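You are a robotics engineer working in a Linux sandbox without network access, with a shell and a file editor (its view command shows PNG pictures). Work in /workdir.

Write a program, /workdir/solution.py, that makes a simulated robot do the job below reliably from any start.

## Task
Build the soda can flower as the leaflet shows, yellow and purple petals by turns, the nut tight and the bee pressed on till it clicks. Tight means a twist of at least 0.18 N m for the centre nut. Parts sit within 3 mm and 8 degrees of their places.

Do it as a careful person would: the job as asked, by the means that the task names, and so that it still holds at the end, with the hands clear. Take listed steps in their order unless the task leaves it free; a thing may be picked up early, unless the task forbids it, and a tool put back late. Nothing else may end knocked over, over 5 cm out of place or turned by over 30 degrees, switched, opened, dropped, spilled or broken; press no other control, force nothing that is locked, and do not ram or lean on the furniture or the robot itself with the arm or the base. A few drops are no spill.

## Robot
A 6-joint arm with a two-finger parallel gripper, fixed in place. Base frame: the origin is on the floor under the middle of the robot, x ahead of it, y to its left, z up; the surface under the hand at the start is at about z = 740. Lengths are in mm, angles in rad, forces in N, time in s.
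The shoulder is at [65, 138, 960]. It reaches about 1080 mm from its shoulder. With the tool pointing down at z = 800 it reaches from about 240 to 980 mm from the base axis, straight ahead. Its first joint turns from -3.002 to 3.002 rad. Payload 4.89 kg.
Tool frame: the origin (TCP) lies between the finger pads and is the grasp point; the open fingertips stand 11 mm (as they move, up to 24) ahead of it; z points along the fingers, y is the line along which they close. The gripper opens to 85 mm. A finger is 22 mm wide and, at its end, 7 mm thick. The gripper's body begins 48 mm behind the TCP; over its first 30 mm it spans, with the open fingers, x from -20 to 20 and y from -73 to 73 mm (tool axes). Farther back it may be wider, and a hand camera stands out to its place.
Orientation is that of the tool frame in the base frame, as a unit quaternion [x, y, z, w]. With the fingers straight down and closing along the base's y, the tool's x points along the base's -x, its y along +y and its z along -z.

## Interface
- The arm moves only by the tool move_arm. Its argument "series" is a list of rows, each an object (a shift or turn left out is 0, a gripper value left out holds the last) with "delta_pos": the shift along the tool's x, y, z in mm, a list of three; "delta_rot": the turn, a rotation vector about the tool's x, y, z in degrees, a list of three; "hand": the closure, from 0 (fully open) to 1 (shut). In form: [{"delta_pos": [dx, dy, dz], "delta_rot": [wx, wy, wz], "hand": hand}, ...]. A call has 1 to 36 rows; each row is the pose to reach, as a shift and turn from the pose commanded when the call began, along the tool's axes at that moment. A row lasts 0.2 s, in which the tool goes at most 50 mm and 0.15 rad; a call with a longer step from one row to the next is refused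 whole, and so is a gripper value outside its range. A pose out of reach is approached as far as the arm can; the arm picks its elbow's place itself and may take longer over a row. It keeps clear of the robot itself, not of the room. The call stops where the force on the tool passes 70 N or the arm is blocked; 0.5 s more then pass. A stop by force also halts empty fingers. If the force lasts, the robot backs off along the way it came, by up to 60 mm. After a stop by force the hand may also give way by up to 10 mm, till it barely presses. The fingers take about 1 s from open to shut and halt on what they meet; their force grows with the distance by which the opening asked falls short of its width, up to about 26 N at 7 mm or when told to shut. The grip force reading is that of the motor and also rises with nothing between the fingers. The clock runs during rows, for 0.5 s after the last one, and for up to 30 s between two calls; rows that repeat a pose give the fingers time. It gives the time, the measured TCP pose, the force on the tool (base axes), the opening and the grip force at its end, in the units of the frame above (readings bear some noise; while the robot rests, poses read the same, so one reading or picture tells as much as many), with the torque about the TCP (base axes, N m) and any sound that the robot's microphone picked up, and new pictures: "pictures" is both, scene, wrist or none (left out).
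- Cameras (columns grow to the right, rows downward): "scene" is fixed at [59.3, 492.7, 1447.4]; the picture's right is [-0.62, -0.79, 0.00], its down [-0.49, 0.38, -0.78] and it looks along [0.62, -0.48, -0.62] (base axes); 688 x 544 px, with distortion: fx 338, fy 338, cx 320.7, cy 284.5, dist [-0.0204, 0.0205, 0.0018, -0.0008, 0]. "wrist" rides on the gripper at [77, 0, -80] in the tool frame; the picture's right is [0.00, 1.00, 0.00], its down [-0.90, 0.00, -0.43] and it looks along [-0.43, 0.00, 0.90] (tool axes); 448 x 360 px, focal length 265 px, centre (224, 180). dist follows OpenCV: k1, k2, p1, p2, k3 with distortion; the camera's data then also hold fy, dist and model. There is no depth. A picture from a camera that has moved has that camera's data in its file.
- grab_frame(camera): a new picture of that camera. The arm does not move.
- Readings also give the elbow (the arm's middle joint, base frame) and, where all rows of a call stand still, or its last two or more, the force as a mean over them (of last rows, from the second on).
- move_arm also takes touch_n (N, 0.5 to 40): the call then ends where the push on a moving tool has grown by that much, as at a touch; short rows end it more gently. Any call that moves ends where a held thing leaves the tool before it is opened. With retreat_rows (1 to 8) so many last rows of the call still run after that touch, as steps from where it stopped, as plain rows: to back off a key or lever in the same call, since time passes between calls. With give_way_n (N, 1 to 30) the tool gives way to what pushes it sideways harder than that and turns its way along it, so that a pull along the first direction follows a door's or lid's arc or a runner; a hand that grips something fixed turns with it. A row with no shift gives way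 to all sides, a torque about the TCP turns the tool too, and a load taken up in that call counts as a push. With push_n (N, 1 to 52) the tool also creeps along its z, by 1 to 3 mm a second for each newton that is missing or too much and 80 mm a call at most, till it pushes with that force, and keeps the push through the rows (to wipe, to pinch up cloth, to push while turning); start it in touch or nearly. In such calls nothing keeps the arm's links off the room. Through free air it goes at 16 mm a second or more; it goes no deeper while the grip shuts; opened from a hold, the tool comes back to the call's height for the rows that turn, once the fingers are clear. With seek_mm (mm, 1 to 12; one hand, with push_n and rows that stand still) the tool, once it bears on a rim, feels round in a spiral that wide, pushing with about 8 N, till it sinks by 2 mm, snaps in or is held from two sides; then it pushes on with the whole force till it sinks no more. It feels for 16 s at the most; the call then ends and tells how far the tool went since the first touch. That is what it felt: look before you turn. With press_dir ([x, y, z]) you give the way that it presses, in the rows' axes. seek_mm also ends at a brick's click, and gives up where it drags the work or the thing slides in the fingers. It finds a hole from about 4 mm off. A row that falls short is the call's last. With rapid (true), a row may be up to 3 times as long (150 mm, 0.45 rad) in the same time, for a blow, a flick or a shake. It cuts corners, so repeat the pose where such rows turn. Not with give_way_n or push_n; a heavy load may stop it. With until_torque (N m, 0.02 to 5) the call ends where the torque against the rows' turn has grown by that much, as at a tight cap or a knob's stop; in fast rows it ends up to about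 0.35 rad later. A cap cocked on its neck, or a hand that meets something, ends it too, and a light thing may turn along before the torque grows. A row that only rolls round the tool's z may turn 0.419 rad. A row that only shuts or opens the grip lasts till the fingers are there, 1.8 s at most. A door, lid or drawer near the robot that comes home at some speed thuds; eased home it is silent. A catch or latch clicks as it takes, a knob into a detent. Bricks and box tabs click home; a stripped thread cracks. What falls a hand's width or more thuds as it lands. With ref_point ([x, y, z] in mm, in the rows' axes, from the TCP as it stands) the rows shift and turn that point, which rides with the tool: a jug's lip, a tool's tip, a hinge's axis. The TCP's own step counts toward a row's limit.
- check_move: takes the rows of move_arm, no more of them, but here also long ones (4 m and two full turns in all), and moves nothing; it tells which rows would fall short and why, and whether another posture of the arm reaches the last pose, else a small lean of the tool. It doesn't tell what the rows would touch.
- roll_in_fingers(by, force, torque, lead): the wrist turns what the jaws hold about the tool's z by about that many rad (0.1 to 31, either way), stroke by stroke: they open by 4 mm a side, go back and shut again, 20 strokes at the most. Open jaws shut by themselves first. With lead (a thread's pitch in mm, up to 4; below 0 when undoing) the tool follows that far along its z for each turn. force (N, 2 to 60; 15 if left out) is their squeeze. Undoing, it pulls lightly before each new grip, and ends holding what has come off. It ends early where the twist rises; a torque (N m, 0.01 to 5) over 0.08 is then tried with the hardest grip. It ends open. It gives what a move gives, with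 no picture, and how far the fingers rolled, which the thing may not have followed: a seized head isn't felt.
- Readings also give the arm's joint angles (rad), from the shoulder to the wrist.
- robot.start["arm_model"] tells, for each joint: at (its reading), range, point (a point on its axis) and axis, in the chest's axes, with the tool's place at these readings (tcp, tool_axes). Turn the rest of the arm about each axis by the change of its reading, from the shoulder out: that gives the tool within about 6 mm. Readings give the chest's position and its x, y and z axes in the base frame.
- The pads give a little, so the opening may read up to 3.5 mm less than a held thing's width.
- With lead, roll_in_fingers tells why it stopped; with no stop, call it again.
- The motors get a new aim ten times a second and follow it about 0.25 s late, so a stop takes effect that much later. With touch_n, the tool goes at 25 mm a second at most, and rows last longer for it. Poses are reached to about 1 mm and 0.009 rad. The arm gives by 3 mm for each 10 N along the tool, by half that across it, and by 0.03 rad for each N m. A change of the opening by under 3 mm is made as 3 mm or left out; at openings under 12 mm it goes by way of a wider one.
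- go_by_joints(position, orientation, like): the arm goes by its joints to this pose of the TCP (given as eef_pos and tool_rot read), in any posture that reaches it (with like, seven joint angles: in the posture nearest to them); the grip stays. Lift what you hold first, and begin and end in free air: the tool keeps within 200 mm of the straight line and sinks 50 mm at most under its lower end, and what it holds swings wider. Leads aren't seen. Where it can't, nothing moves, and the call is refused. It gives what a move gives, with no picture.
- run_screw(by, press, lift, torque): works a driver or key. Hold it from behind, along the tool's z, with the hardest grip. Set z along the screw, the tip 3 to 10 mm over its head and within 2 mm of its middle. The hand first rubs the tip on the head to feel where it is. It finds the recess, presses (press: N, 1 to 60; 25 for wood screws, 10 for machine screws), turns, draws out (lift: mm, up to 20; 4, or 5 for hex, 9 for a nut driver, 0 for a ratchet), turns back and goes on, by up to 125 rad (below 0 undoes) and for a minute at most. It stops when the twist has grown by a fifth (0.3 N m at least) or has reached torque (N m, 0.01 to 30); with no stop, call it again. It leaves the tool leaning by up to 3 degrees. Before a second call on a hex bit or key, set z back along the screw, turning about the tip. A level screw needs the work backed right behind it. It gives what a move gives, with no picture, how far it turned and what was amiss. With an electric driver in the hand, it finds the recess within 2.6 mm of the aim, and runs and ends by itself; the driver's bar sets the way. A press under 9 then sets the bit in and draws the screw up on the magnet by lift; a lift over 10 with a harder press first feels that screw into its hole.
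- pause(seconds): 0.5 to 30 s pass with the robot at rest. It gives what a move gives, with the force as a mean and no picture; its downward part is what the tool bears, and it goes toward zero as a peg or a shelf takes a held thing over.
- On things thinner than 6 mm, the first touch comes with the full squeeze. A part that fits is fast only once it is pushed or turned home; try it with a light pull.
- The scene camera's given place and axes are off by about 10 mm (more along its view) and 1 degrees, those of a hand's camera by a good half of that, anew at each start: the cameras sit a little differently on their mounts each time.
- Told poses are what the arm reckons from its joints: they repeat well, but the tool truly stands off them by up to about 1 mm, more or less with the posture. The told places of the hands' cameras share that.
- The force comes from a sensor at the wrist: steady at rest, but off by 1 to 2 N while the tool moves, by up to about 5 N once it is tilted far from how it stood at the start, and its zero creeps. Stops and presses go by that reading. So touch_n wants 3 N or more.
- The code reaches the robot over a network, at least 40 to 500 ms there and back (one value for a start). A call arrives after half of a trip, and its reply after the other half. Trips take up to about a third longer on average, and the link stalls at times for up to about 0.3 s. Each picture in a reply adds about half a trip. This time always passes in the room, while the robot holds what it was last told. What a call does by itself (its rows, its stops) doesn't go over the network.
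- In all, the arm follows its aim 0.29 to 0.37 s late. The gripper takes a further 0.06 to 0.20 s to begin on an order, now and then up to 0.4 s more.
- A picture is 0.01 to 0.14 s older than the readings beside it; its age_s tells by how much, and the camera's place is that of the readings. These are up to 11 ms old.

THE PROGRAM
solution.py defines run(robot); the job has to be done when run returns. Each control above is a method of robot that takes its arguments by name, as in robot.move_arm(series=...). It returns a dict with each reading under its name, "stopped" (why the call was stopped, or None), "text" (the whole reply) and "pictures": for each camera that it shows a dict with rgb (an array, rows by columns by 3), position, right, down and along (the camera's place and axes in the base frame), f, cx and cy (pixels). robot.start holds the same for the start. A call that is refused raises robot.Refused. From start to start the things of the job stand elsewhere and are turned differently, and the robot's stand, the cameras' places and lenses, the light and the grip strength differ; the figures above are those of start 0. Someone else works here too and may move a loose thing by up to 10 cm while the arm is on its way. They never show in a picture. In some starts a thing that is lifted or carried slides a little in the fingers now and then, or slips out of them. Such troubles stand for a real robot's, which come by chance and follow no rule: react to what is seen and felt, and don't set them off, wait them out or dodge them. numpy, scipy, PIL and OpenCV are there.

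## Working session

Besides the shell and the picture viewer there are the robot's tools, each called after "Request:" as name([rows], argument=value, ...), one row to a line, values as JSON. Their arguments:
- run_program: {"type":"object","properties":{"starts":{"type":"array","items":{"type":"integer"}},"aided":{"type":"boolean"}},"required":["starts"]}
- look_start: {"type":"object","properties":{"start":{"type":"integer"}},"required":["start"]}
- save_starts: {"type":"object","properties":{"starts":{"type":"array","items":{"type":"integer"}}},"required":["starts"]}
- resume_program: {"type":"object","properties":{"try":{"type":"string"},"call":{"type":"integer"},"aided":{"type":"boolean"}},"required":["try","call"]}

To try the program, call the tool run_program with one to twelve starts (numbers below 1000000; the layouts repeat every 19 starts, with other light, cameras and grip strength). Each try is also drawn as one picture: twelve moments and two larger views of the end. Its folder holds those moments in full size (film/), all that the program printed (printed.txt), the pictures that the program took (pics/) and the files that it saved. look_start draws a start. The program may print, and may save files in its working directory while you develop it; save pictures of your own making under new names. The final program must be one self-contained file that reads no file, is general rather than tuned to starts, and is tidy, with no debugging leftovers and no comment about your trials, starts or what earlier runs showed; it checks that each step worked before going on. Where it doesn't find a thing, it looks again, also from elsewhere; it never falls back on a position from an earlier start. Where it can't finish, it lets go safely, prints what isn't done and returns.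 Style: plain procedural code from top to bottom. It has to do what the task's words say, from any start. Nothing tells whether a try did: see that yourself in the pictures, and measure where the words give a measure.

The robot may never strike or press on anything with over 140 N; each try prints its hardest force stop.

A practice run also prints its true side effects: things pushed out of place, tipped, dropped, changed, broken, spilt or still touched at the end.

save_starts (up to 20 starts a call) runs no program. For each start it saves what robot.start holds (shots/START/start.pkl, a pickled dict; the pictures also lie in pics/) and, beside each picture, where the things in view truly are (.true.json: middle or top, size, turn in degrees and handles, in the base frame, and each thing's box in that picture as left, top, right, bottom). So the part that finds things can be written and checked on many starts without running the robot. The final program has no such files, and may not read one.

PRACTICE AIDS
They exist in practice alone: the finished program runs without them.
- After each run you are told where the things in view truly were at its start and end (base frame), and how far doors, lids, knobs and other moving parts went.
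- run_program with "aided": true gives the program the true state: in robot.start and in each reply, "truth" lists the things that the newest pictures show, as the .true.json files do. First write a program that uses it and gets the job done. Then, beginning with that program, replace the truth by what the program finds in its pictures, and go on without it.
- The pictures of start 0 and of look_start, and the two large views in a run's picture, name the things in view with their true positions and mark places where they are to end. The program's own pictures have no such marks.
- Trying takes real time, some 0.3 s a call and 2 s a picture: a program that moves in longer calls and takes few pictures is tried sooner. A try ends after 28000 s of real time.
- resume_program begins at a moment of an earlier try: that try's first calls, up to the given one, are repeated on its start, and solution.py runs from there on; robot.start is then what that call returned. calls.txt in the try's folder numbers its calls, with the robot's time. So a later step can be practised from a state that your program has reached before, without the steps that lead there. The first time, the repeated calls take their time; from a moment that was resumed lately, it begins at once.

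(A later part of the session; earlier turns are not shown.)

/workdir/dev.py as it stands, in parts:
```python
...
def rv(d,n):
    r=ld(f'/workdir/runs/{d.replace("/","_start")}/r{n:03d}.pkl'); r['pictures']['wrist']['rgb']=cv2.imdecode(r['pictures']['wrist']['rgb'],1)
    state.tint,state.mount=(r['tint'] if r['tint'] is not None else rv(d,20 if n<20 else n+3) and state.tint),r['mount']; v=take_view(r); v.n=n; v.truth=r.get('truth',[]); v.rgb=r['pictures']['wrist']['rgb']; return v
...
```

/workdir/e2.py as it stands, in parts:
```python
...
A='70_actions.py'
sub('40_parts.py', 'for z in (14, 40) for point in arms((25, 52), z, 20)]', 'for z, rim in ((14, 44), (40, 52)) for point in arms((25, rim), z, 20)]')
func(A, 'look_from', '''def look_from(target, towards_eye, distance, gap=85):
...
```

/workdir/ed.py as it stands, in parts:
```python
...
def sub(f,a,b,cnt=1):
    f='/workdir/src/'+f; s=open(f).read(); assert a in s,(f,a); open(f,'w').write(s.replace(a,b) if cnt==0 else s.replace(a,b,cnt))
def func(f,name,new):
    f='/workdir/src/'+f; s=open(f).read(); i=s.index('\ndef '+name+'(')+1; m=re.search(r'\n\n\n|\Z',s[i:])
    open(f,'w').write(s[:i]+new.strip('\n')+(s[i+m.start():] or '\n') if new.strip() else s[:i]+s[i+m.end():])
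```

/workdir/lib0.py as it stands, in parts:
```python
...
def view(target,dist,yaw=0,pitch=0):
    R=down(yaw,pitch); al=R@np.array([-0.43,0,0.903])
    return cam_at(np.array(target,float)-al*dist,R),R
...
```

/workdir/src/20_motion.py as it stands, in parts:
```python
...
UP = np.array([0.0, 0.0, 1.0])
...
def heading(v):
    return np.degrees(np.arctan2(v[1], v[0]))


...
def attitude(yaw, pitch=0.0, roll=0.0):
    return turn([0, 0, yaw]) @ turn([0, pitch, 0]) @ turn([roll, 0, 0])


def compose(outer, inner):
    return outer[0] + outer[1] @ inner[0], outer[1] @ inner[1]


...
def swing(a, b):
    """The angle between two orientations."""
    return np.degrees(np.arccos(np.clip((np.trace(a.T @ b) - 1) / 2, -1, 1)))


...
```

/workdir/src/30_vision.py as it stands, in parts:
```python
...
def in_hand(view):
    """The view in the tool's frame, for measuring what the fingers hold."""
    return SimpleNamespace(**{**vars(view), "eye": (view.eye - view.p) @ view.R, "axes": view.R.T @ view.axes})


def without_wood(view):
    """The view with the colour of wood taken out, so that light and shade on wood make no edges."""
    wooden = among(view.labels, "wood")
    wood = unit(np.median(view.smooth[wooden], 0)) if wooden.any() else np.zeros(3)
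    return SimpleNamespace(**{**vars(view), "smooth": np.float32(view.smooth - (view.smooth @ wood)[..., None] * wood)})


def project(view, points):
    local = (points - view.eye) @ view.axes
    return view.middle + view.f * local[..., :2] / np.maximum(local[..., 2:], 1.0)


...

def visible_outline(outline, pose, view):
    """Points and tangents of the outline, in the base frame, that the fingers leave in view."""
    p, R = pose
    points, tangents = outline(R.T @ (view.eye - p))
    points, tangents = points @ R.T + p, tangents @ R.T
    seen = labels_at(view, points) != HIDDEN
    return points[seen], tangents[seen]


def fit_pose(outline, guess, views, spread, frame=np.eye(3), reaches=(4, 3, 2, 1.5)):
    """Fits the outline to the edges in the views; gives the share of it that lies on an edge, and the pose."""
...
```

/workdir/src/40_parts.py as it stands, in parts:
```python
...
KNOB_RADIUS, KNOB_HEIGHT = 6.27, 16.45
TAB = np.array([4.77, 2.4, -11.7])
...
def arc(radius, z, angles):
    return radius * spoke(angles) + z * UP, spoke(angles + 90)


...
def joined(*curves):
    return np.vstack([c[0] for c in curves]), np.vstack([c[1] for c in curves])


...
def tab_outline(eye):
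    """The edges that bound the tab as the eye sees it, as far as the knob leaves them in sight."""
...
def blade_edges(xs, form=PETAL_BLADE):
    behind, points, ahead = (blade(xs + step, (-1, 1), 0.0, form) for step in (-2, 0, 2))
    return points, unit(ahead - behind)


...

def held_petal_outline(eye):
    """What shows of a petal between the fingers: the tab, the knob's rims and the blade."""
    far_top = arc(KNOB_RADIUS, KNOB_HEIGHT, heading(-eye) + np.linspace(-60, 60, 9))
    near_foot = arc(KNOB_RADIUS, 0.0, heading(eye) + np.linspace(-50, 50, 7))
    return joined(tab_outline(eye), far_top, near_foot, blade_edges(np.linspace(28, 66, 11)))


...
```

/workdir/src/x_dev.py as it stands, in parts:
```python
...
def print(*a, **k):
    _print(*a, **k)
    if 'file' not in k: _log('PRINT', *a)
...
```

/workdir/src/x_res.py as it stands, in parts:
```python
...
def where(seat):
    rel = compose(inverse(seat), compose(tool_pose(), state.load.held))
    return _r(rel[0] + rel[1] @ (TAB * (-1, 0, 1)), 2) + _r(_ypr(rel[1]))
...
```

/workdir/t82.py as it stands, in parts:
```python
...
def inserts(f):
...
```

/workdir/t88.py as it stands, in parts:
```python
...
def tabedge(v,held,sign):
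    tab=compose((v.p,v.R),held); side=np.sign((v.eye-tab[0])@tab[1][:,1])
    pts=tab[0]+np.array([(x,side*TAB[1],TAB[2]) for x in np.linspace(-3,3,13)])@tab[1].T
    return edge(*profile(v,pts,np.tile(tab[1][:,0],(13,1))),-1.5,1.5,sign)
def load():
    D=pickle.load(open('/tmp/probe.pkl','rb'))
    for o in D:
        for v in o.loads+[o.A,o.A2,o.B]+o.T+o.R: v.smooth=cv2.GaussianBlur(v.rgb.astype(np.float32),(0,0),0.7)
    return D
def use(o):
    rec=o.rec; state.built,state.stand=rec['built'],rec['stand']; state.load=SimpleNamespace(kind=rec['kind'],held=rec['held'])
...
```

```bash
cd /workdir && cat src/60_plan.py; cat t85.py t86.py t88.py
```

```text
# ---------------------------------------------------------------- keeping clear

ROOMY = 10.0


def spheres_of(kind, pose):
    bulk = np.array(SHAPES[kind].bulk, float)
    return np.column_stack([bulk[:, :3] @ pose[1].T + pose[0], bulk[:, 3]])


def footprint(spheres, margin):
    mask = np.zeros(GRID.shape[:2], np.uint8)
    for sphere in spheres:
        cv2.circle(mask, [int(index) for index in cell_of(sphere)[::-1]], round((sphere[3] + margin) / CELL), 1, -1)
    return mask > 0


def scenery(without=None, built=None):
    """Spheres round the stand, what is built on it and the loose parts."""
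    things = [("stand", (state.stand, np.eye(3)))]
    things += [(kind, shifted(pose, state.stand)) for kind, pose in (state.built.values() if built is None else built)]
    things += [(part.kind, part.pose) for part in state.loose if part is not without]
    return np.vstack([spheres_of(kind, pose) for kind, pose in things])


def map_obstacles():
    """Fills racks, leaning leaflets, the wall and all unknown things with points."""
    table = state.table
    solid = table.top & ~table.bare
    rack = morph(solid & table.wood & ~table.big, cv2.MORPH_OPEN, 6)
    for part in state.loose:
        rack &= part.kind in PETALS or ~footprint(spheres_of(part.kind, part.pose), 8 if part.kind in TUMBLED else 14)
    other = solid & ~footprint(scenery(), 14) & ~morph(rack, cv2.MORPH_DILATE, 18)
    near_clutter = morph(table.big & table.wood, cv2.MORPH_DILATE, 150) & ~morph(table.big, cv2.MORPH_DILATE, 18)
    slim = morph(other & near_clutter & morph(table.top, cv2.MORPH_ERODE, 48), cv2.MORPH_OPEN, 6)
    other = morph(other, cv2.MORPH_OPEN, 12) | morph(slim, cv2.MORPH_DILATE, 18)
    paper = other & table.big & (cv2.blur(table.white.astype(np.float32), (9, 9)) > 0.25)
    height = np.where(other, 910.0, np.where(rack, 758.0, 0.0))
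    depth = np.zeros(paper.shape[1])
    for row in range(len(paper)):
        depth = (depth + CELL) * other[row]
        height[row] = np.where(paper[row], np.minimum(TABLE_Z + 1.8 * depth, 1020), height[row])
    wall = np.nonzero(table.bare.any(1))[0].max() + 2
    height[wall:wall + 1] = 1400
    tops = np.column_stack([GRID[height > 0][:, :2], height[height > 0]])
    rim = height - cv2.erode(height, np.ones((3, 3), np.uint8)) > 15
    sides = [GRID[rim & (height > z)] + (z - TABLE_Z) * UP for z in range(750, 1400, 10)]
    state.obstacles = cKDTree(np.vstack([tops, *sides, [(0, 0, 0)]]))


def hand_spheres(gap):
    """Spheres round the hand in the tool frame; the first twelve are the fingertips."""
    half, tip = gap / 2, fingertip(gap)
    spheres = [(x, s * (half + 3.5), tip - z, 3.5) for s in (-1, 1) for x in (-7.5, 0, 7.5) for z in (3.5, 11)]
    for s in (-1, 1):
        spheres += [(x, s * (half + 7), tip - 22, 7) for x in (-5, 5)]
        spheres += [(0, s * (half + 12), tip - 38, 13), (0, s * max(half + 16, 38), -38, 18),
                    (0, s * (40 + 0.15 * gap), -62, 22), (0, s * 18, -68, 22)]
    return np.array(spheres + [(0, 0, z, 42) for z in (-112, -145, -180, -212)] + [(82, 0, -92, 27), (52, 0, -104, 20)])


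def clearance(pose, gap, spheres, load=None):
    """Room in mm round hand, wrist and load at a tool pose; below zero where it collides or is out of reach."""
    p, R = pose
    _, last, spare, links = arm_posture(p, R)
    if spare < 0 or abs(last) > 172:
        return -1000.0
    body = hand_spheres(gap) if load is None else np.vstack([hand_spheres(gap), load])
    centres = np.vstack([p + body[:, :3] @ R.T, links])
    room = np.minimum(state.obstacles.query(centres, distance_upper_bound=120)[0], centres[:, 2] - TABLE_Z)
    room = np.minimum(room, (cdist(centres, spheres[:, :3]) - spheres[:, 3]).min(1)) - np.r_[body[:, 3], [60] * len(links)]
    room[:12] = np.where(room[:12] < 2, 4 * room[:12] + 4, room[:12] + 10)
    return room.min()


def within_reach(pose, z, pull=0.0):
    """The pose lifted to the height z and drawn towards the robot until the arm reaches it."""
    inward = -unit(level(pose[0] - state.shoulder, 0))
    p = level(pose[0], max(z, pose[0][2])) + pull * inward
    for _ in range(25):
        if -np.inf < arm_posture(p, pose[1])[2] < 12:
            p = p + 12 * inward
    return p, pose[1]


def way_out(pose, back, z, pull):
    """Via poses that draw a low hand back along its fingers and then lift it to the height z."""
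    drawn = backed(pose, back * (pose[0][2] < 900))
    return [drawn, within_reach(drawn, z, pull)]


def pace(leg):
    """The length of a row on this leg: short where the hand is low and near the stand."""
    near = any(p[2] < 960 and apart(p, state.stand) < 280 for p, _ in poses_between(*leg))
    return 24.0 if near else 45.0


def travel(goal, gap=None, look=False):
    """Goes to a tool pose by the first way that has room; tells whether the arm got there."""
    start, spheres = state.aim, scenery()
    width = max(finger_gap(), gap or 0)
    load = spheres_of(state.load.kind, state.load.held) if state.load else None
    wanted = min(18, clearance(start, width, spheres, load) - 1, clearance(goal, width, spheres, load) - 1)
    ways = [[]] + [way_out(start, backs[0], z, pull) + way_out(goal, backs[1], z, pull)[::-1]
                   for backs in ((0, 0), (130, 0), (0, 130), (130, 130))
                   for pull in (0, 60, 160) for z in (max(start[0][2], goal[0][2], 880), 1010, 1070)]
    best_room, best_legs = -np.inf, None
    for way in ways:
        corners = [start]
        for via in way:
            if min(np.linalg.norm(via[0] - other[0]) for other in (corners[-1], goal)) > 3:
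                corners.append(via)
        legs = list(zip(corners, corners[1:] + [goal]))
        room = min(clearance(pose, width, spheres, load) for leg in legs for pose in poses_between(*leg, step=18))
        if room > best_room:
            best_room, best_legs = room, legs
        if room >= wanted:
            break
    poses = [pose for leg in best_legs for pose in poses_between(*leg, pace(leg)) + [leg[1]]]
    return best_room > min(wanted, 0) - 3 and run_poses(poses, gap=gap, look=look)


def roomiest(options, room_of):
    """Of (penalty, choice) pairs the choice with the least penalty, counting lack of room as one too."""
    best_cost, best = np.inf, None
    for penalty, choice in sorted(options, key=lambda option: option[0]):
        if penalty >= best_cost:
            break
        room = room_of(choice)
        if room > 0 and penalty + 3 * max(0.0, ROOMY - room) < best_cost:
            best_cost, best = penalty + 3 * max(0.0, ROOMY - room), choice
    return best, best_cost


def in_shade(target, towards_eye, spheres):
    """Whether one of the spheres hides the target from this direction."""
    offsets = spheres[:, :3] - target
    along = offsets @ towards_eye
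    return ((along > 35) & (np.linalg.norm(offsets - along[:, None] * towards_eye, axis=1) < spheres[:, 3] + 16)).any()


def viewpoint(target, towards_eye, distance, gap=85):
    """A free tool pose whose camera looks at the target from about this direction, past the flower if it is on the table."""
    options, spheres = [], scenery()
    for yaw in range(-180, 180, 20):
        for pitch in (-30, -18, -6, 6, 18, 28):
            R = downward(yaw, pitch)
            back = -R @ CAMERA_AXES[:, 2]
            penalty = angle_between(back, towards_eye) + 0.04 * swing(R, state.aim[1]) + 70 * (target[2] < 790 and in_shade(target, back, spheres))
            options += [(penalty + 0.15 * extra, (target + (distance + extra) * back - R @ CAMERA_AT, R)) for extra in (0, 50, 110)]
    return roomiest(options, lambda pose: clearance(pose, gap, spheres) - 10)[0]


# ---------------------------------------------------------------- the flower's plan

STACK = [("spacer", 52), ("leaves", 68), ("spacer", 80), ("leaves", 96), ("spacer", 108), ("calyx", 124), ("hub", 140)]
SEATS = {"dome": 153.5, "nut": 167.5, "bee": 184.0}


def slot_pose(index, hub):
    return compose(hub, (SLOT_RADIUS * spoke(36 * index) + HUB_THICK * UP, attitude(36 * index)))


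def whole_flower():
    """All parts up to the petals at their places, relative to the stand."""
    stack = [(kind, (z * UP, attitude(state.axis))) for kind, z in STACK]
    return stack + [(PETALS[index % 2], slot_pose(index, stack[-1][1])) for index in range(10)]


def hub_pose():
    return shifted(state.built["hub"][1], state.stand)


def places_for(kind):
    """The poses on the flower that the part may take now, each with its name."""
    if kind in PETALS:
        return [(index, slot_pose(index, hub_pose())) for index in range(PETALS.index(kind), 10, 2) if index not in state.built]
    yaw = heading(hub_pose()[1][:, 0]) if "hub" in state.built else state.axis
    period = 72 if kind == "bee" else SHAPES[kind].period or 12
    return [(kind, (level(state.stand, STEM_TOP + 5), attitude(yaw + offset))) for offset in range(0, 360, period)]


def grips_for(part, to_place):
    """Tool poses in the part's frame by which it can be taken, each with a penalty.

    Between its neighbours on the hub a petal has room only with the fingers in line with its blade.
    """
    shape = SHAPES[part.kind]
    tip = fingertip(shape.width)
    if part.kind in PETALS:
        yaws = [(side + offset, abs(offset) / 2) for side in (90, 270) for offset in (0, -12, 12)]
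        yaws = yaws if to_place else [(yaw, 0) for yaw in range(0, 360, 15)]
    elif part.kind == "leaves":
        yaws = [(side + offset, abs(offset) / 3) for side in (0, 180) for offset in (0, -15, 15, -30, 30)]
    elif part.kind == "bee":
        yaws = [(0, 0), (180, 0)]
    else:
        yaws = [(yaw, 0) for yaw in range(0, 360, 12)]
    grips = []
    for pitch in (0, -10, 10, -20, 20):
        point = (shape.tips + max(0.0, 11 * np.sin(np.radians(abs(pitch))) - 1)) * UP
        for yaw, penalty in yaws:
            R = downward(yaw, pitch)
            grips.append((penalty + abs(pitch) * (1.0 if part.kind in PETALS else 2.5), (point - tip * R[:, 2], R)))
    return grips


def turning_grips(part):
    """Like grips_for, for a tumbled part; the camera has to be on the side that comes up."""
    shape, grips = SHAPES[part.kind], []
    for back, edge in shape.turns:
        up = unit(part.pose[1][2] - (part.pose[1][2] @ back) * back)
        for rank, lean in enumerate(np.radians(shape.leans)):
            z, wide = -np.cos(lean) * up - np.sin(lean) * back, np.cos(lean) * back - np.sin(lean) * up
            point = edge * back + (shape.tips + 22 * np.sin(lean)) * up + 11 * wide
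            grips += [(3 * rank + 40 * (1 - s), (point - fingertip(shape.width) * z, np.column_stack([s * wide, np.cross(z, s * wide), z])))
                      for s in (-1, 1)]
    return grips


def failures_near(pose, distance):
    return sum(np.linalg.norm(pose[0] - tried[0]) < distance and swing(pose[1], tried[1]) < 25 for tried in state.failed)


def grip_room(part, grip, spheres):
    tool = compose(part.pose, grip)
    return min(clearance(backed(tool, distance), SHAPES[part.kind].opening, spheres) for distance in (0, 15, 35, 60))


def place_room(kind, tool, spheres):
    gap = SHAPES[kind].opening if kind in (*PETALS, *TUMBLED) else SHAPES[kind].width
    return min(clearance(shifted(tool, height * UP), gap, spheres) for height in (1, 30))


def choose_grip(part, places=None, built=None):
    """The best grip that has room on the table and, if places are given, at one of them; and its cost."""
    spheres = scenery(part, built)

    def room_of(grip):
        room = grip_room(part, grip, spheres)
        if room > 0 and places and not any(place_room(part.kind, compose(pose, grip), spheres) > 0 for _, pose in places):
            return -1.0
        return room

    def awkwardness(grip):
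        tool = compose(part.pose, grip)
        return abs(arm_posture(*tool)[1]) / 60 + 15 * failures_near(tool, 15)

    grips = turning_grips(part) if part.kind in TUMBLED else grips_for(part, bool(places))
    return roomiest([(penalty + awkwardness(grip), grip) for penalty, grip in grips], room_of)


def elbow_room(without=None):
    """For each place on the table, a penalty for being cramped, near the flower or awkward to reach; and the bare room round it."""
    bare = state.table.bare & ~footprint(scenery(without), 0)
    room = cv2.distanceTransform(np.pad(bare, 1).astype(np.uint8), cv2.DIST_L2, 5)[1:-1, 1:-1] * CELL
    return (np.maximum(0, 105 - room) + np.maximum(0, 290 - np.linalg.norm(GRID - state.stand, axis=2))
            + np.maximum(0, abs(np.hypot(GRID[..., 0], GRID[..., 1]) - 600) - 200)) / 2, room


def free_spots():
    """Bare places on the table, each with a penalty."""
    penalty, room = elbow_room()
    cost = np.where(room > 45, np.linalg.norm(GRID - state.aim[0], axis=2) / 25 + penalty, np.inf)[::7, ::7].ravel()
    return [(cost[index], GRID[::7, ::7].reshape(-1, 3)[index]) for index in np.argsort(cost)[:50] if cost[index] < np.inf]


def resting_place(part):
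    """The best pose in which to set the held part on the table, such that it is easy to take again."""
    shape, spots, spheres, options = SHAPES[part.kind], free_spots(), scenery(), []
    tips = np.array([(x, s * (shape.opening / 2 + 7), fingertip(shape.width)) for x in (-11, 11) for s in (-1, 1)])
    hull = np.vstack([shape.hull, (tips - part.held[0]) @ part.held[1]])
    for penalty, pitch, roll in shape.downs:
        for yaw in range(0, 360, 20):
            R = attitude(yaw, pitch, roll)
            facing = heading(R[:, 0] if abs(R[2, 2]) > 0.7 else -R[:, 2])
            foot = level(-R @ (shape.hull.mean(0)), 1 - (hull @ R[2]).min())
            if (R @ part.held[1].T)[2, 2] < -0.1:
                options += [(penalty + cost + abs(wrap(facing - heading(spot))) / 20, (spot + foot, R)) for cost, spot in spots]
    return roomiest(options, lambda pose: -1 if failures_near(pose, 120) else place_room(part.kind, compose(pose, inverse(part.held)), spheres))[0]




def pushes_for(part):
    """The ways in which the part can slide to a better place: a penalty, where the fingertips begin, and their stroke."""
    body, others, cramped = spheres_of(part.kind, part.pose), scenery(part), elbow_room(part)[0]
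    inland, pushes = morph(state.table.top, cv2.MORPH_ERODE, 40), []

    def room(shift):
        centres = body[:, :3] + shift
        return (np.minimum(state.obstacles.query(centres)[0], (cdist(centres, others[:, :3]) - others[:, 3]).min(1)) - body[:, 3]).min()

    for way in spoke(np.arange(0, 360, 20)):
        offsets = body[:, :3] - part.pose[0]
        in_lane = abs(offsets @ np.cross(UP, way)) < body[:, 3] + 12
        behind = max([8.0, *(body[:, 3] - offsets @ way)[in_lane]]) + 14
        for length in (30, 60, 100):
            if min(room(s * way) for s in range(10, length + 1, 10)) > min(0, room(0 * way)) - 3 and inland[cell_of(part.pose[0] + length * way)]:
                penalty = cramped[cell_of(part.pose[0] + length * way)] + behind / 3
                pushes.append((penalty, level(part.pose[0] - behind * way, TABLE_Z), (length + min(behind, 30) - 8) * way))
    return pushes


def choose_push(part):
    """The best tool pose from which shut fingers can push the part into the open, and their stroke."""
    options, spheres, others = [], scenery(), scenery(part)
    leans = [(0, 0)] + [(lean, side) for lean in (20, 35, 48) for side in range(0, 360, 30)]
    for penalty, start, stroke in pushes_for(part):
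        for lean, side in leans:
            for yaw in range(0, 360, 90):
                R = turn(lean * spoke(side + 90)) @ downward(yaw + (side if lean else heading(stroke)))
                tool = start + (3 + 11 * np.sin(np.radians(lean))) * UP - fingertip(0) * R[:, 2], R
                options.append((penalty + lean / 3, (tool, stroke)))

    def room_of(push):
        tool, stroke = push
        room = -1 if failures_near(tool, 20) else clearance(tool, 0, spheres)
        return room if room < 0 else min(*[clearance(backed(tool, distance), 0, spheres) for distance in (20, 45, 70)],
                                         *[clearance(shifted(tool, share * stroke), 0, others) for share in (0, 0.3, 0.6, 1)])

    return roomiest(options, room_of)[0]
from t82 import *
def inhand(v,held):
    v=without_wood(in_hand(v)); p,R=held
    o=lambda eye: joined(blade_edges(np.linspace(28,66,14)),arc(KNOB_RADIUS,KNOB_HEIGHT,heading(-eye)+np.linspace(-60,60,9)),arc(KNOB_RADIUS,0.0,heading(eye)+np.linspace(-50,50,7)))
    sh,(p1,R1)=max((fit_pose(o,(p,R@attitude(y)),[v],[0.3,0.1,0.2,0.2,0.3,3]) for y in (0,-3,3,-6,6,-10,10)),key=lambda f:f[0])
    return sh,heading((R.T@R1)[:,0]),p1-p
if __name__=='__main__':
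  for f in sys.argv[1:]:
    print('==',f)
    for o in inserts(f):
        ns=[n for n in sorted(int(g[-7:-4]) for g in glob.glob(f+'/r[0-9][0-9][0-9].pkl')) if o.n0<=n<=o.tabs[-1][0]]
        out=[]
        for n in ns:
            sh,y,d=inhand(rv(o.run,n),o.held); out.append(('| ' if n==o.tabs[0][0] else '')+('%.1f'%y if sh>.45 else '(%.0f)'%y))
        print(o.n0,'%+d'%np.sign(o.hy[0]),' '.join(out),'' if o.ok else 'ABORT','THUD'*o.thud,flush=True)
from t82 import *
def profile(v,pts,tan,lo=-4,hi=4):
    px=project(v,pts); nr=unit(project(v,pts+0.1*tan)-px)[:,::-1]*[-1,1]; nr*=np.sign(nr[:,1:]+1e-9) if abs(nr[0,1])>.7 else np.sign(nr[:,:1])
    st=np.arange(lo,hi+.01,.1); g=(px[:,None]+nr[:,None]*st[:,None]).astype(np.float32)
    return st,cv2.remap(v.rgb.astype(np.float32),g[...,0],g[...,1],cv2.INTER_CUBIC).mean(0)
def edge(st,pr,a,b,sign=0):
    d=np.gradient(pr.mean(1),st)*sign if sign else np.linalg.norm(np.gradient(pr,st,axis=0),axis=1)
    m=(st>a)&(st<b); k=np.where(m,d,-1e9).argmax(); w=np.maximum(d-0.5*d[k],0)*(abs(st-st[k])<1.2)
    return (w*st).sum()/(w.sum()+1e-9),d[k]
if __name__=='__main__':
  rows=[]
  for f in sys.argv[1:]:
    for o in inserts(f):
        if not o.ok: continue
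        s=np.sign(o.hy[0]); res=[]
        ns=[n for n in sorted(int(g[-7:-4]) for g in glob.glob(f+'/r[0-9][0-9][0-9].pkl')) if o.n0<=n<=o.tabs[-1][0]]
        def tabedge(n,sign):
            v=rv(o.run,n); tab=compose((v.p,v.R),o.held); side=np.sign((v.eye-tab[0])@tab[1][:,1])
            pts=tab[0]+np.array([(x,side*TAB[1],TAB[2]) for x in np.linspace(-3,3,13)])@tab[1].T
            return edge(*profile(v,pts,np.tile(tab[1][:,0],(13,1))),-1.5,1.5,sign)
        clean=[tabedge(n,0) for n in ns if n<o.tabs[0][0]]; hov=[tabedge(t[0],1) for t in o.tabs]
        n,est,hp,hyaw,p=o.tabs[-1]; v=rv(o.run,n); hub=(hp,attitude(hyaw)); idx=round(wrap(o.ang-hyaw)/36)%10; mouth,ax=slot_pose(idx,hub); side=np.sign((v.eye-mouth)@ax[:,1])
        pts=mouth+np.array([(x,side*3.75,0) for x in np.linspace(-3.5,3.5,15)])@ax.T
        se=edge(*profile(v,pts,np.tile(ax[:,0],(15,1))),-1.5,2,-1)
        print(o.run,o.n0,'%+d'%s,'clean',' '.join('%5.2f'%c[0] for c in clean[:1]),'(%2.0f)'%clean[0][1],'hover %5.2f (%2.0f) sd %.2f'%(np.mean([h[0] for h in hov]),hov[-1][1],np.std([h[0] for h in hov])),'slot %5.2f (%2.0f)'%se,'THUD'*o.thud)
        rows.append((clean[0][0],np.mean([h[0] for h in hov]),se[0]))
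  A=np.array(rows); print(np.median(A,0).round(2),A.std(0).round(2),np.corrcoef(A.T).round(2))
from t86 import *
def tabedge(v,held,sign):
    tab=compose((v.p,v.R),held); side=np.sign((v.eye-tab[0])@tab[1][:,1])
    pts=tab[0]+np.array([(x,side*TAB[1],TAB[2]) for x in np.linspace(-3,3,13)])@tab[1].T
    return edge(*profile(v,pts,np.tile(tab[1][:,0],(13,1))),-1.5,1.5,sign)
def load():
    D=pickle.load(open('/tmp/probe.pkl','rb'))
    for o in D:
        for v in o.loads+[o.A,o.A2,o.B]+o.T+o.R: v.smooth=cv2.GaussianBlur(v.rgb.astype(np.float32),(0,0),0.7)
    return D
def use(o):
    rec=o.rec; state.built,state.stand=rec['built'],rec['stand']; state.load=SimpleNamespace(kind=rec['kind'],held=rec['held'])
def hubfit(view):
    p, R = guess = hub_pose()
    free, spheres = [slot for slot in range(10) if slot not in state.built], in_the_way(view)
    outline = unblocked(lambda eye: hub_outline(eye, free), guess, spheres[spheres[:, 2] > p[2] + 9])
    return fit_pose(outline, guess, [view], [2, 2, 0.3, 0.05, 0.05, 3])[1]
def slotedge(v,index):
    mouth,ax=slot_pose(index,hubfit(v)); side=np.sign((v.eye-mouth)@ax[:,1])
    pts=mouth+np.array([(x,side*3.75,0) for x in np.linspace(-3.5,3.5,15)])@ax.T
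    return edge(*profile(v,pts,np.tile(ax[:,0],(15,1))),-1.5,2.2,-1)[0],side
if __name__=='__main__':
    rows=[]
    for o in load():
        use(o); h=o.rec['held']; se,side=slotedge(o.A,o.rec['index'])
        T=o.res[:5]; hi=np.sort(T)[-3:].mean(); lo=np.sort(T)[:2].mean()
        seT=np.mean([slotedge(v,o.rec['index'])[0] for v in o.T])
        rows.append((o.S,o.n,side,side*o.c[1],side*(hi+lo)/2,hi-lo,tabedge(o.loads[0],h,0)[0],tabedge(o.A,h,1)[0],tabedge(o.A2,h,1)[0],se,seT,*o.twist))
        print(' '.join('%5.2f'%x for x in rows[-1]))
    A=np.array(rows); np.save('/tmp/A.npy',A); A=A[(abs(A[:,-2:])<2).all(1)]; print(len(A)); print(A.mean(0).round(2),A.std(0).round(2)); print(np.corrcoef(A[:,4:11].T).round(2))
```

```bash
cd /workdir && cp -r src src_bak_e && cat ed.py dev.py t82.py | head -120; ls /tmp/probe.pkl /tmp/A.npy
```

```text
import re
def sub(f,a,b,cnt=1):
    f='/workdir/src/'+f; s=open(f).read(); assert a in s,(f,a); open(f,'w').write(s.replace(a,b) if cnt==0 else s.replace(a,b,cnt))
def func(f,name,new):
    f='/workdir/src/'+f; s=open(f).read(); i=s.index('\ndef '+name+'(')+1; m=re.search(r'\n\n\n|\Z',s[i:])
    open(f,'w').write(s[:i]+new.strip('\n')+(s[i+m.start():] or '\n') if new.strip() else s[:i]+s[i+m.end():])
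import glob,sys,time,pickle
for f in sorted(glob.glob('/workdir/src/[0-9]*.py')): exec(compile(open(f).read(),f,'exec'))
from tl import ld,sheet
PAL=np.uint8([(120,150,120),(255,255,255),(160,160,170),(230,180,120),(255,240,0),(0,200,0),(170,0,220),(110,50,20),(255,90,40),(0,0,0),(0,0,120)])
def pal(v):
    l=v.labels; im=PAL[np.log2(np.maximum(l&1023,1)).astype(int)].copy(); im[l&1024>0]//=2; im[l==HIDDEN]=(0,0,120); return im
def load(s,names=None):
    R=[ld(f'/workdir/data/{s}/s{k}.pkl') for k in range(15)]
    state.tint=table_tint([r['pictures']['wrist']['rgb'] for r in R[:10]]); state.mount=np.zeros(6)
    state.shoulder=np.array([60,0,960.])
    return [take_view(r) for r in R]
def rgb(v): return v.smooth.clip(0,255).astype(np.uint8)
def crop(v,p,outl=(),half=60,s=3,img=None):
    c=project(v,np.array(p,float)); im=cv2.getRectSubPix(rgb(v) if img is None else img,(2*half,2*half),tuple(map(float,c)))
    im=cv2.resize(im,None,fx=s,fy=s,interpolation=cv2.INTER_CUBIC)
    for o,pose in outl:
        for u,w in (project(v,visible_outline(o,pose,v)[0])-c+half)*s-.5: cv2.circle(im,(int(round(u)),int(round(w))),1,(255,0,0),-1)
    return im
def rv(d,n):
    r=ld(f'/workdir/runs/{d.replace("/","_start")}/r{n:03d}.pkl'); r['pictures']['wrist']['rgb']=cv2.imdecode(r['pictures']['wrist']['rgb'],1)
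    state.tint,state.mount=(r['tint'] if r['tint'] is not None else rv(d,20 if n<20 else n+3) and state.tint),r['mount']; v=take_view(r); v.n=n; v.truth=r.get('truth',[]); v.rgb=r['pictures']['wrist']['rgb']; return v
import re
def nums(s): return [np.array(list(map(float,g.split()))) for g in re.findall(r'\(([-\d. ]+)\)',s)]
def pose_of(p,e): return p,Rotation.from_euler('ZYX',e,degrees=True).as_matrix()
def holds(d):
    """(n, held before, hub fit) for first in-hand petal views of a run"""
    L=open(f'/workdir/runs/{d.replace("/","_start")}/log.txt').read().split('\n'); out=[]; kind=None; n=0; first=False
    for i,l in enumerate(L):
        if l.startswith(' pick'): kind=l.split()[1]; first=True
        if l.startswith('    #'): n=int(l.split()[0][1:])
        if l.startswith('  held before') and first:
            first=False; p,e=nums(l); p,R=pose_of(p,e); out.append((kind,n,(p,TOOL_DOWN@R),pose_of(*nums(L[i+3])[:2])))
    return out
def resid(v,points,tangents,reach=3):
    pix,nrm,w=edges_near(v,points,tangents,reach); e=((pix-project(v,points))*nrm).sum(1)
    return np.where((w>0.3)&(labels_at(v,points)!=HIDDEN),e,np.nan),nrm
from dev import *
def inserts(f):
    L=open(f+'/log.txt').read().split('\n'); out=[]
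    for i in [i for i,l in enumerate(L) if l.startswith(' set_petal')]:
        j=i+1
        while j<len(L) and not L[j].startswith(('STEP','SHIFT',' look_afresh',' put_down')): j+=1
        B=L[i:j]; tabs=[k for k,l in enumerate(B) if l.startswith('  tab')]
        if not tabs: continue
        o=SimpleNamespace(run=f[5:].replace('_start','/'),n0=int(re.search(r'#(\d+)',B[1]).group(1)))
        o.touched,o.pred=map(float,re.findall(r'[\d.]+',[l for l in B if l.startswith('  touched')][0]))
        h=[l for l in B if 'held after' in l][-1]; p,R=pose_of(*nums(h)[:2]); o.held=(p,TOOL_DOWN@R); o.hy=nums(h)[1]; o.clear=float(h.split()[-1])
        o.tabs=[(int(re.search(r'#(\d+)',B[k-1]).group(1)),nums(B[k])[0],nums(B[k])[1],nums(B[k])[2][0],nums(B[k-1])[0]) for k in tabs]
        k=tabs[-1]; o.p0=nums(B[k-1])[0]; F0=nums(B[k-1])[2]; S=[]
        for l in B[k+1:]:
            if not l.startswith('    #'): break
            S.append(l)
        o.ok=any('let_go' in l for l in B)
        if not o.ok: S=S[:-1]
        o.P=np.array([nums(l)[0] for l in S]); o.F=np.array([nums(l)[2] for l in S])-F0
        o.ang=heading(o.p0-o.tabs[-1][2]); o.ax=attitude(o.ang); o.thud=any('heard' in l for l in B); out.append(o)
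    return out
if __name__=='__main__':
  for f in sys.argv[1:]:
    print('==',f)
    for o in inserts(f):
        e=o.held[0]+o.held[1]@TAB_END; F=o.F@o.ax; D=(o.P-o.p0)@o.ax; k=abs(F[:,2]).argmax()
        print(o.n0,'%4.0f'%o.ang,'side %+d'%np.sign(o.hy[0]),'tab in hand %5.2f %5.2f'%(e[0],e[1]),'r %.2f t %5.2f'%tuple(o.tabs[-1][1][:2]),'R %.2f'%apart(o.p0,o.tabs[-1][2]),'F',F[k].round(1),'meanFr %.1f'%F[1:,0].mean(),'D',D[1,:2].round(1),'' if o.ok else 'ABORT','THUD'*o.thud)
/tmp/A.npy
/tmp/probe.pkl
```

```bash
cd /workdir && cat > e70.py <<'EOF'
from ed import *
func('40_parts.py','held_petal_outline','''
def petal_top_outline(eye):
    """What shows of a petal's knob and blade between the fingers."""
    far_top = arc(KNOB_RADIUS, KNOB_HEIGHT, heading(-eye) + np.linspace(-60, 60, 9))
    near_foot = arc(KNOB_RADIUS, 0.0, heading(eye) + np.linspace(-50, 50, 7))
    return joined(far_top, near_foot, blade_edges(np.linspace(28, 66, 11)))


def held_petal_outline(eye):
    return joined(tab_outline(eye), petal_top_outline(eye))
''')
sub('30_vision.py','''def visible_outline(''','''def brightening(view, points):
    """How many pixels below these points the picture turns from dark to light."""
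    steps = np.arange(-3, 3.01, 0.1)
    grid = (project(view, points)[:, None] + steps[:, None] * [0, 1]).astype(np.float32)
    slope = np.gradient(cv2.remap(view.smooth, grid[..., 0], grid[..., 1], cv2.INTER_CUBIC).mean((0, 2)))
    peak = np.where(abs(steps) < 1.5, slope, -np.inf).argmax()
    crest = np.maximum(slope - slope[peak] / 2, 0) * (abs(steps - steps[peak]) < 1.2)
    return crest @ steps / (crest.sum() + 1e-9)


def visible_outline(''')
EOF
python3 e70.py && cat > t90.py <<'EOF'
from t88 import *
rows=[]
for o in load():
    use(o); h=o.rec['held']
    def br(v):
        tab=compose((v.p,v.R),h); side=np.sign((v.eye-tab[0])@tab[1][:,1])
        return brightening(v,tab[0]+np.array([(x,side*TAB[1],TAB[2]) for x in np.linspace(-3,3,13)])@tab[1].T),side
    b,side=br(o.A)
    rows.append((side*o.c[1],b,br(o.A2)[0],tabedge(o.A,h,1)[0],*o.twist,side,o.c[0]))
A=np.array(rows); A=A[(abs(A[:,4:6])<2).all(1)]; print(len(A),A.mean(0).round(2),A.std(0).round(2))
for k in (1,2,3):
    c=np.polyfit(A[:,k],A[:,0],1); print(k,c.round(2),(A[:,0]-np.polyval(c,A[:,k])).std().round(3))
r=A[:,0]-0.55*A[:,1]; print('mean',r.mean(), 'signed',(A[:,6]*(r-r.mean())).mean(), 'radial',A[:,7].mean(),A[:,7].std())
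EOF
python3 t90.py
```

```text
58 [ 0.07  0.19  0.18  0.11 -0.09 -0.09 -0.07  0.11] [0.33 0.3  0.36 0.31 0.27 0.44 1.   0.22]
1 [ 0.64 -0.05] 0.267
2 [ 0.63 -0.04] 0.239
3 [0.64 0.  ] 0.262
mean -0.032437006472837086 signed 0.0631881231103282 radial 0.10931034482758623 0.21710367830684918
```

```bash
cd /workdir && cat > t91.py <<'EOF'
from t82 import *
def shift_of(held,view):
    (p,R),view=held,without_wood(in_hand(view))
    guesses=[(p,R@attitude(yaw)) for yaw in (0,-3,3,-6,6,-10,10)]+[(p+slide*UP,R) for slide in (2.5,5)]
    share,pose=max((fit_pose(petal_top_outline,g,[view],[0.3,0.1,0.2,0.2,0.3,3]) for g in guesses),key=lambda f:f[0])
    return share,swing(pose[1],R),np.linalg.norm(pose[0]-p)
rows=[]
for f in sys.argv[1:]:
    out=[]
    for o in inserts(f):
        s,a,d=shift_of(o.held,rv(o.run,o.tabs[-1][0])); rows.append((s,a,d,len(o.tabs)))
        out.append('%.2f/%.1f/%.1f%s'%(s,a,d,'' if o.ok else 'X'))
    print(f[-7:],*out,flush=True)
A=np.array(rows); print(np.bincount(A[:,3].astype(int)))
EOF
time python3 t91.py runs/062_start*
```

```text
start57 0.76/0.1/0.1 0.62/5.1/0.0X 0.64/0.3/0.0 0.72/0.1/0.0 0.59/6.5/0.0X 0.67/0.1/0.0 0.66/0.3/0.0 0.61/0.1/0.0 0.63/0.1/0.0 0.57/0.2/0.0 0.69/0.4/0.0 0.47/4.5/0.0X 0.48/0.1/0.0
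start58 0.56/0.1/0.0 0.67/0.7/0.0 0.72/0.2/0.0 0.75/0.2/0.0 0.64/0.5/0.0 0.51/0.6/0.0 0.57/5.2/0.0X 0.58/0.4/0.0 0.58/0.1/0.0 0.56/0.1/0.0 0.59/0.4/0.0 0.50/0.1/0.0
start59 0.74/0.0/0.0 0.74/0.1/0.0 0.58/5.5/0.1X 0.74/0.5/0.1 0.63/0.1/0.1 0.74/0.1/0.0
start60 0.63/0.1/0.0 0.66/0.5/0.0 0.56/0.1/0.0 0.68/1.0/0.0 0.71/0.1/0.1 0.60/0.1/0.0 0.56/0.2/0.0 0.62/0.6/0.0 0.60/0.6/0.0 0.69/0.2/0.0
start62 0.57/0.1/0.0 0.71/0.1/0.0 0.74/0.1/0.0 0.68/0.2/0.0 0.65/0.6/0.0 0.56/0.2/0.0 0.62/0.1/0.0 0.71/0.2/0.0 0.57/0.3/0.0 0.38/1.2/2.5
start64 0.71/0.1/0.0 0.74/0.4/0.0 0.66/0.1/0.0 0.71/0.3/0.0 0.71/0.0/0.0 0.60/0.1/0.0 0.57/0.2/0.1 0.54/0.6/0.1 0.60/0.3/0.0 0.69/0.1/0.0
start66 0.63/0.1/0.0 0.67/0.0/0.0 0.68/0.2/0.0 0.63/0.5/0.0 0.71/0.1/0.0 0.67/0.1/0.1 0.54/0.1/0.0 0.59/0.0/0.0 0.65/0.0/0.0 0.51/0.7/0.0
start67 0.51/0.2/0.1 0.77/0.1/0.0 0.71/0.0/0.0 0.65/0.5/0.1 0.74/0.6/0.0 0.56/0.1/0.0 0.65/0.0/0.0 0.71/0.2/0.0 0.65/0.1/0.0 0.57/0.1/0.0
start68 0.71/0.8/0.0 0.69/0.1/0.0 0.65/0.3/0.0 0.76/0.2/0.0 0.74/0.2/0.1 0.65/0.1/0.0 0.71/0.4/0.0 0.71/0.0/0.0 0.62/0.2/0.0X
start71 0.71/0.3/0.1 0.74/0.2/0.0 0.69/0.6/0.0 0.73/0.3/0.0 0.74/0.3/0.0 0.61/0.1/0.0 0.70/0.3/0.1 0.61/0.2/0.0 0.74/0.0/0.0 0.71/0.2/0.1 0.63/0.3/0.0 0.64/0.1/0.1 0.64/0.2/0.1 0.63/0.2/0.0
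start74 0.59/0.4/0.1 0.82/0.1/0.0 0.68/0.1/0.0 0.62/0.4/0.0 0.76/0.2/0.0 0.56/0.4/0.0
start75 0.60/0.2/0.0 0.74/0.2/0.0 0.74/0.2/0.1 0.71/0.1/0.0 0.76/0.1/0.0 0.62/0.3/0.1 0.68/0.3/0.0 0.63/0.1/0.0 0.56/0.4/0.0 0.71/0.1/0.0
[ 0 10 28 21 24 17  9  7  0  1  2  0  0  0  0  1]
real	0m9.680s
user	0m17.082s
sys	0m0.835s
```

```bash
cd /workdir && sed -i 's/rows.append((side\*o.c\[1\],/T=o.res[:5]; rows.append((side*(np.sort(T)[-3:].mean()+np.sort(T)[:2].mean())\/2,/' t90.py && python3 t90.py; cat t87.py | head -40
```

```text
58 [ 0.05  0.19  0.18  0.11 -0.09 -0.09 -0.07  0.11] [0.28 0.3  0.36 0.31 0.27 0.44 1.   0.22]
1 [ 0.59 -0.07] 0.22
2 [ 0.55 -0.06] 0.199
3 [ 0.59 -0.02] 0.212
mean -0.06002321336938881 signed 0.013871832979531547 radial 0.10931034482758623 0.21710367830684918
from t86 import *
from t85 import inhand
def tabedge(v,held,sign):
    tab=compose((v.p,v.R),held); side=np.sign((v.eye-tab[0])@tab[1][:,1])
    pts=tab[0]+np.array([(x,side*TAB[1],TAB[2]) for x in np.linspace(-3,3,13)])@tab[1].T
    return edge(*profile(v,pts,np.tile(tab[1][:,0],(13,1))),-1.5,1.5,sign)
D=[]
for S in (0,8,12,13,29,44,53):
    d='061/%d'%S; L=open(f'runs/061_start{S}/log.txt').read().split('\n'); recs=pickle.load(open(f'runs/061_start{S}/rec.pkl','rb'))
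    for rec,l in zip(recs,[l for l in L if l.startswith('PROBE')]):
        c,res=nums(l)[:2]; state.built,state.stand=rec['built'],rec['stand']; state.load=SimpleNamespace(kind=rec['kind'],held=rec['held'])
        o=SimpleNamespace(S=S,rec=rec,c=c,res=res,n=len(rec['built'])-7)
        o.loads=[rv(d,n) for n in rec['loads']]; o.A=rv(d,rec['A']); o.A2=rv(d,rec['A2']); o.B=rv(d,rec['B']); o.T=[rv(d,n) for n in rec['T']]; o.R=[rv(d,n) for n in rec['R']]
        o.twist=[inhand(v,rec['held'])[1] for v in (o.A,o.A2)]
        for v in o.loads+[o.A,o.A2,o.B]+o.T+o.R: v.truth=None; v.smooth=None
        D.append(o)
pickle.dump(D,open('/tmp/probe.pkl','wb'))
```

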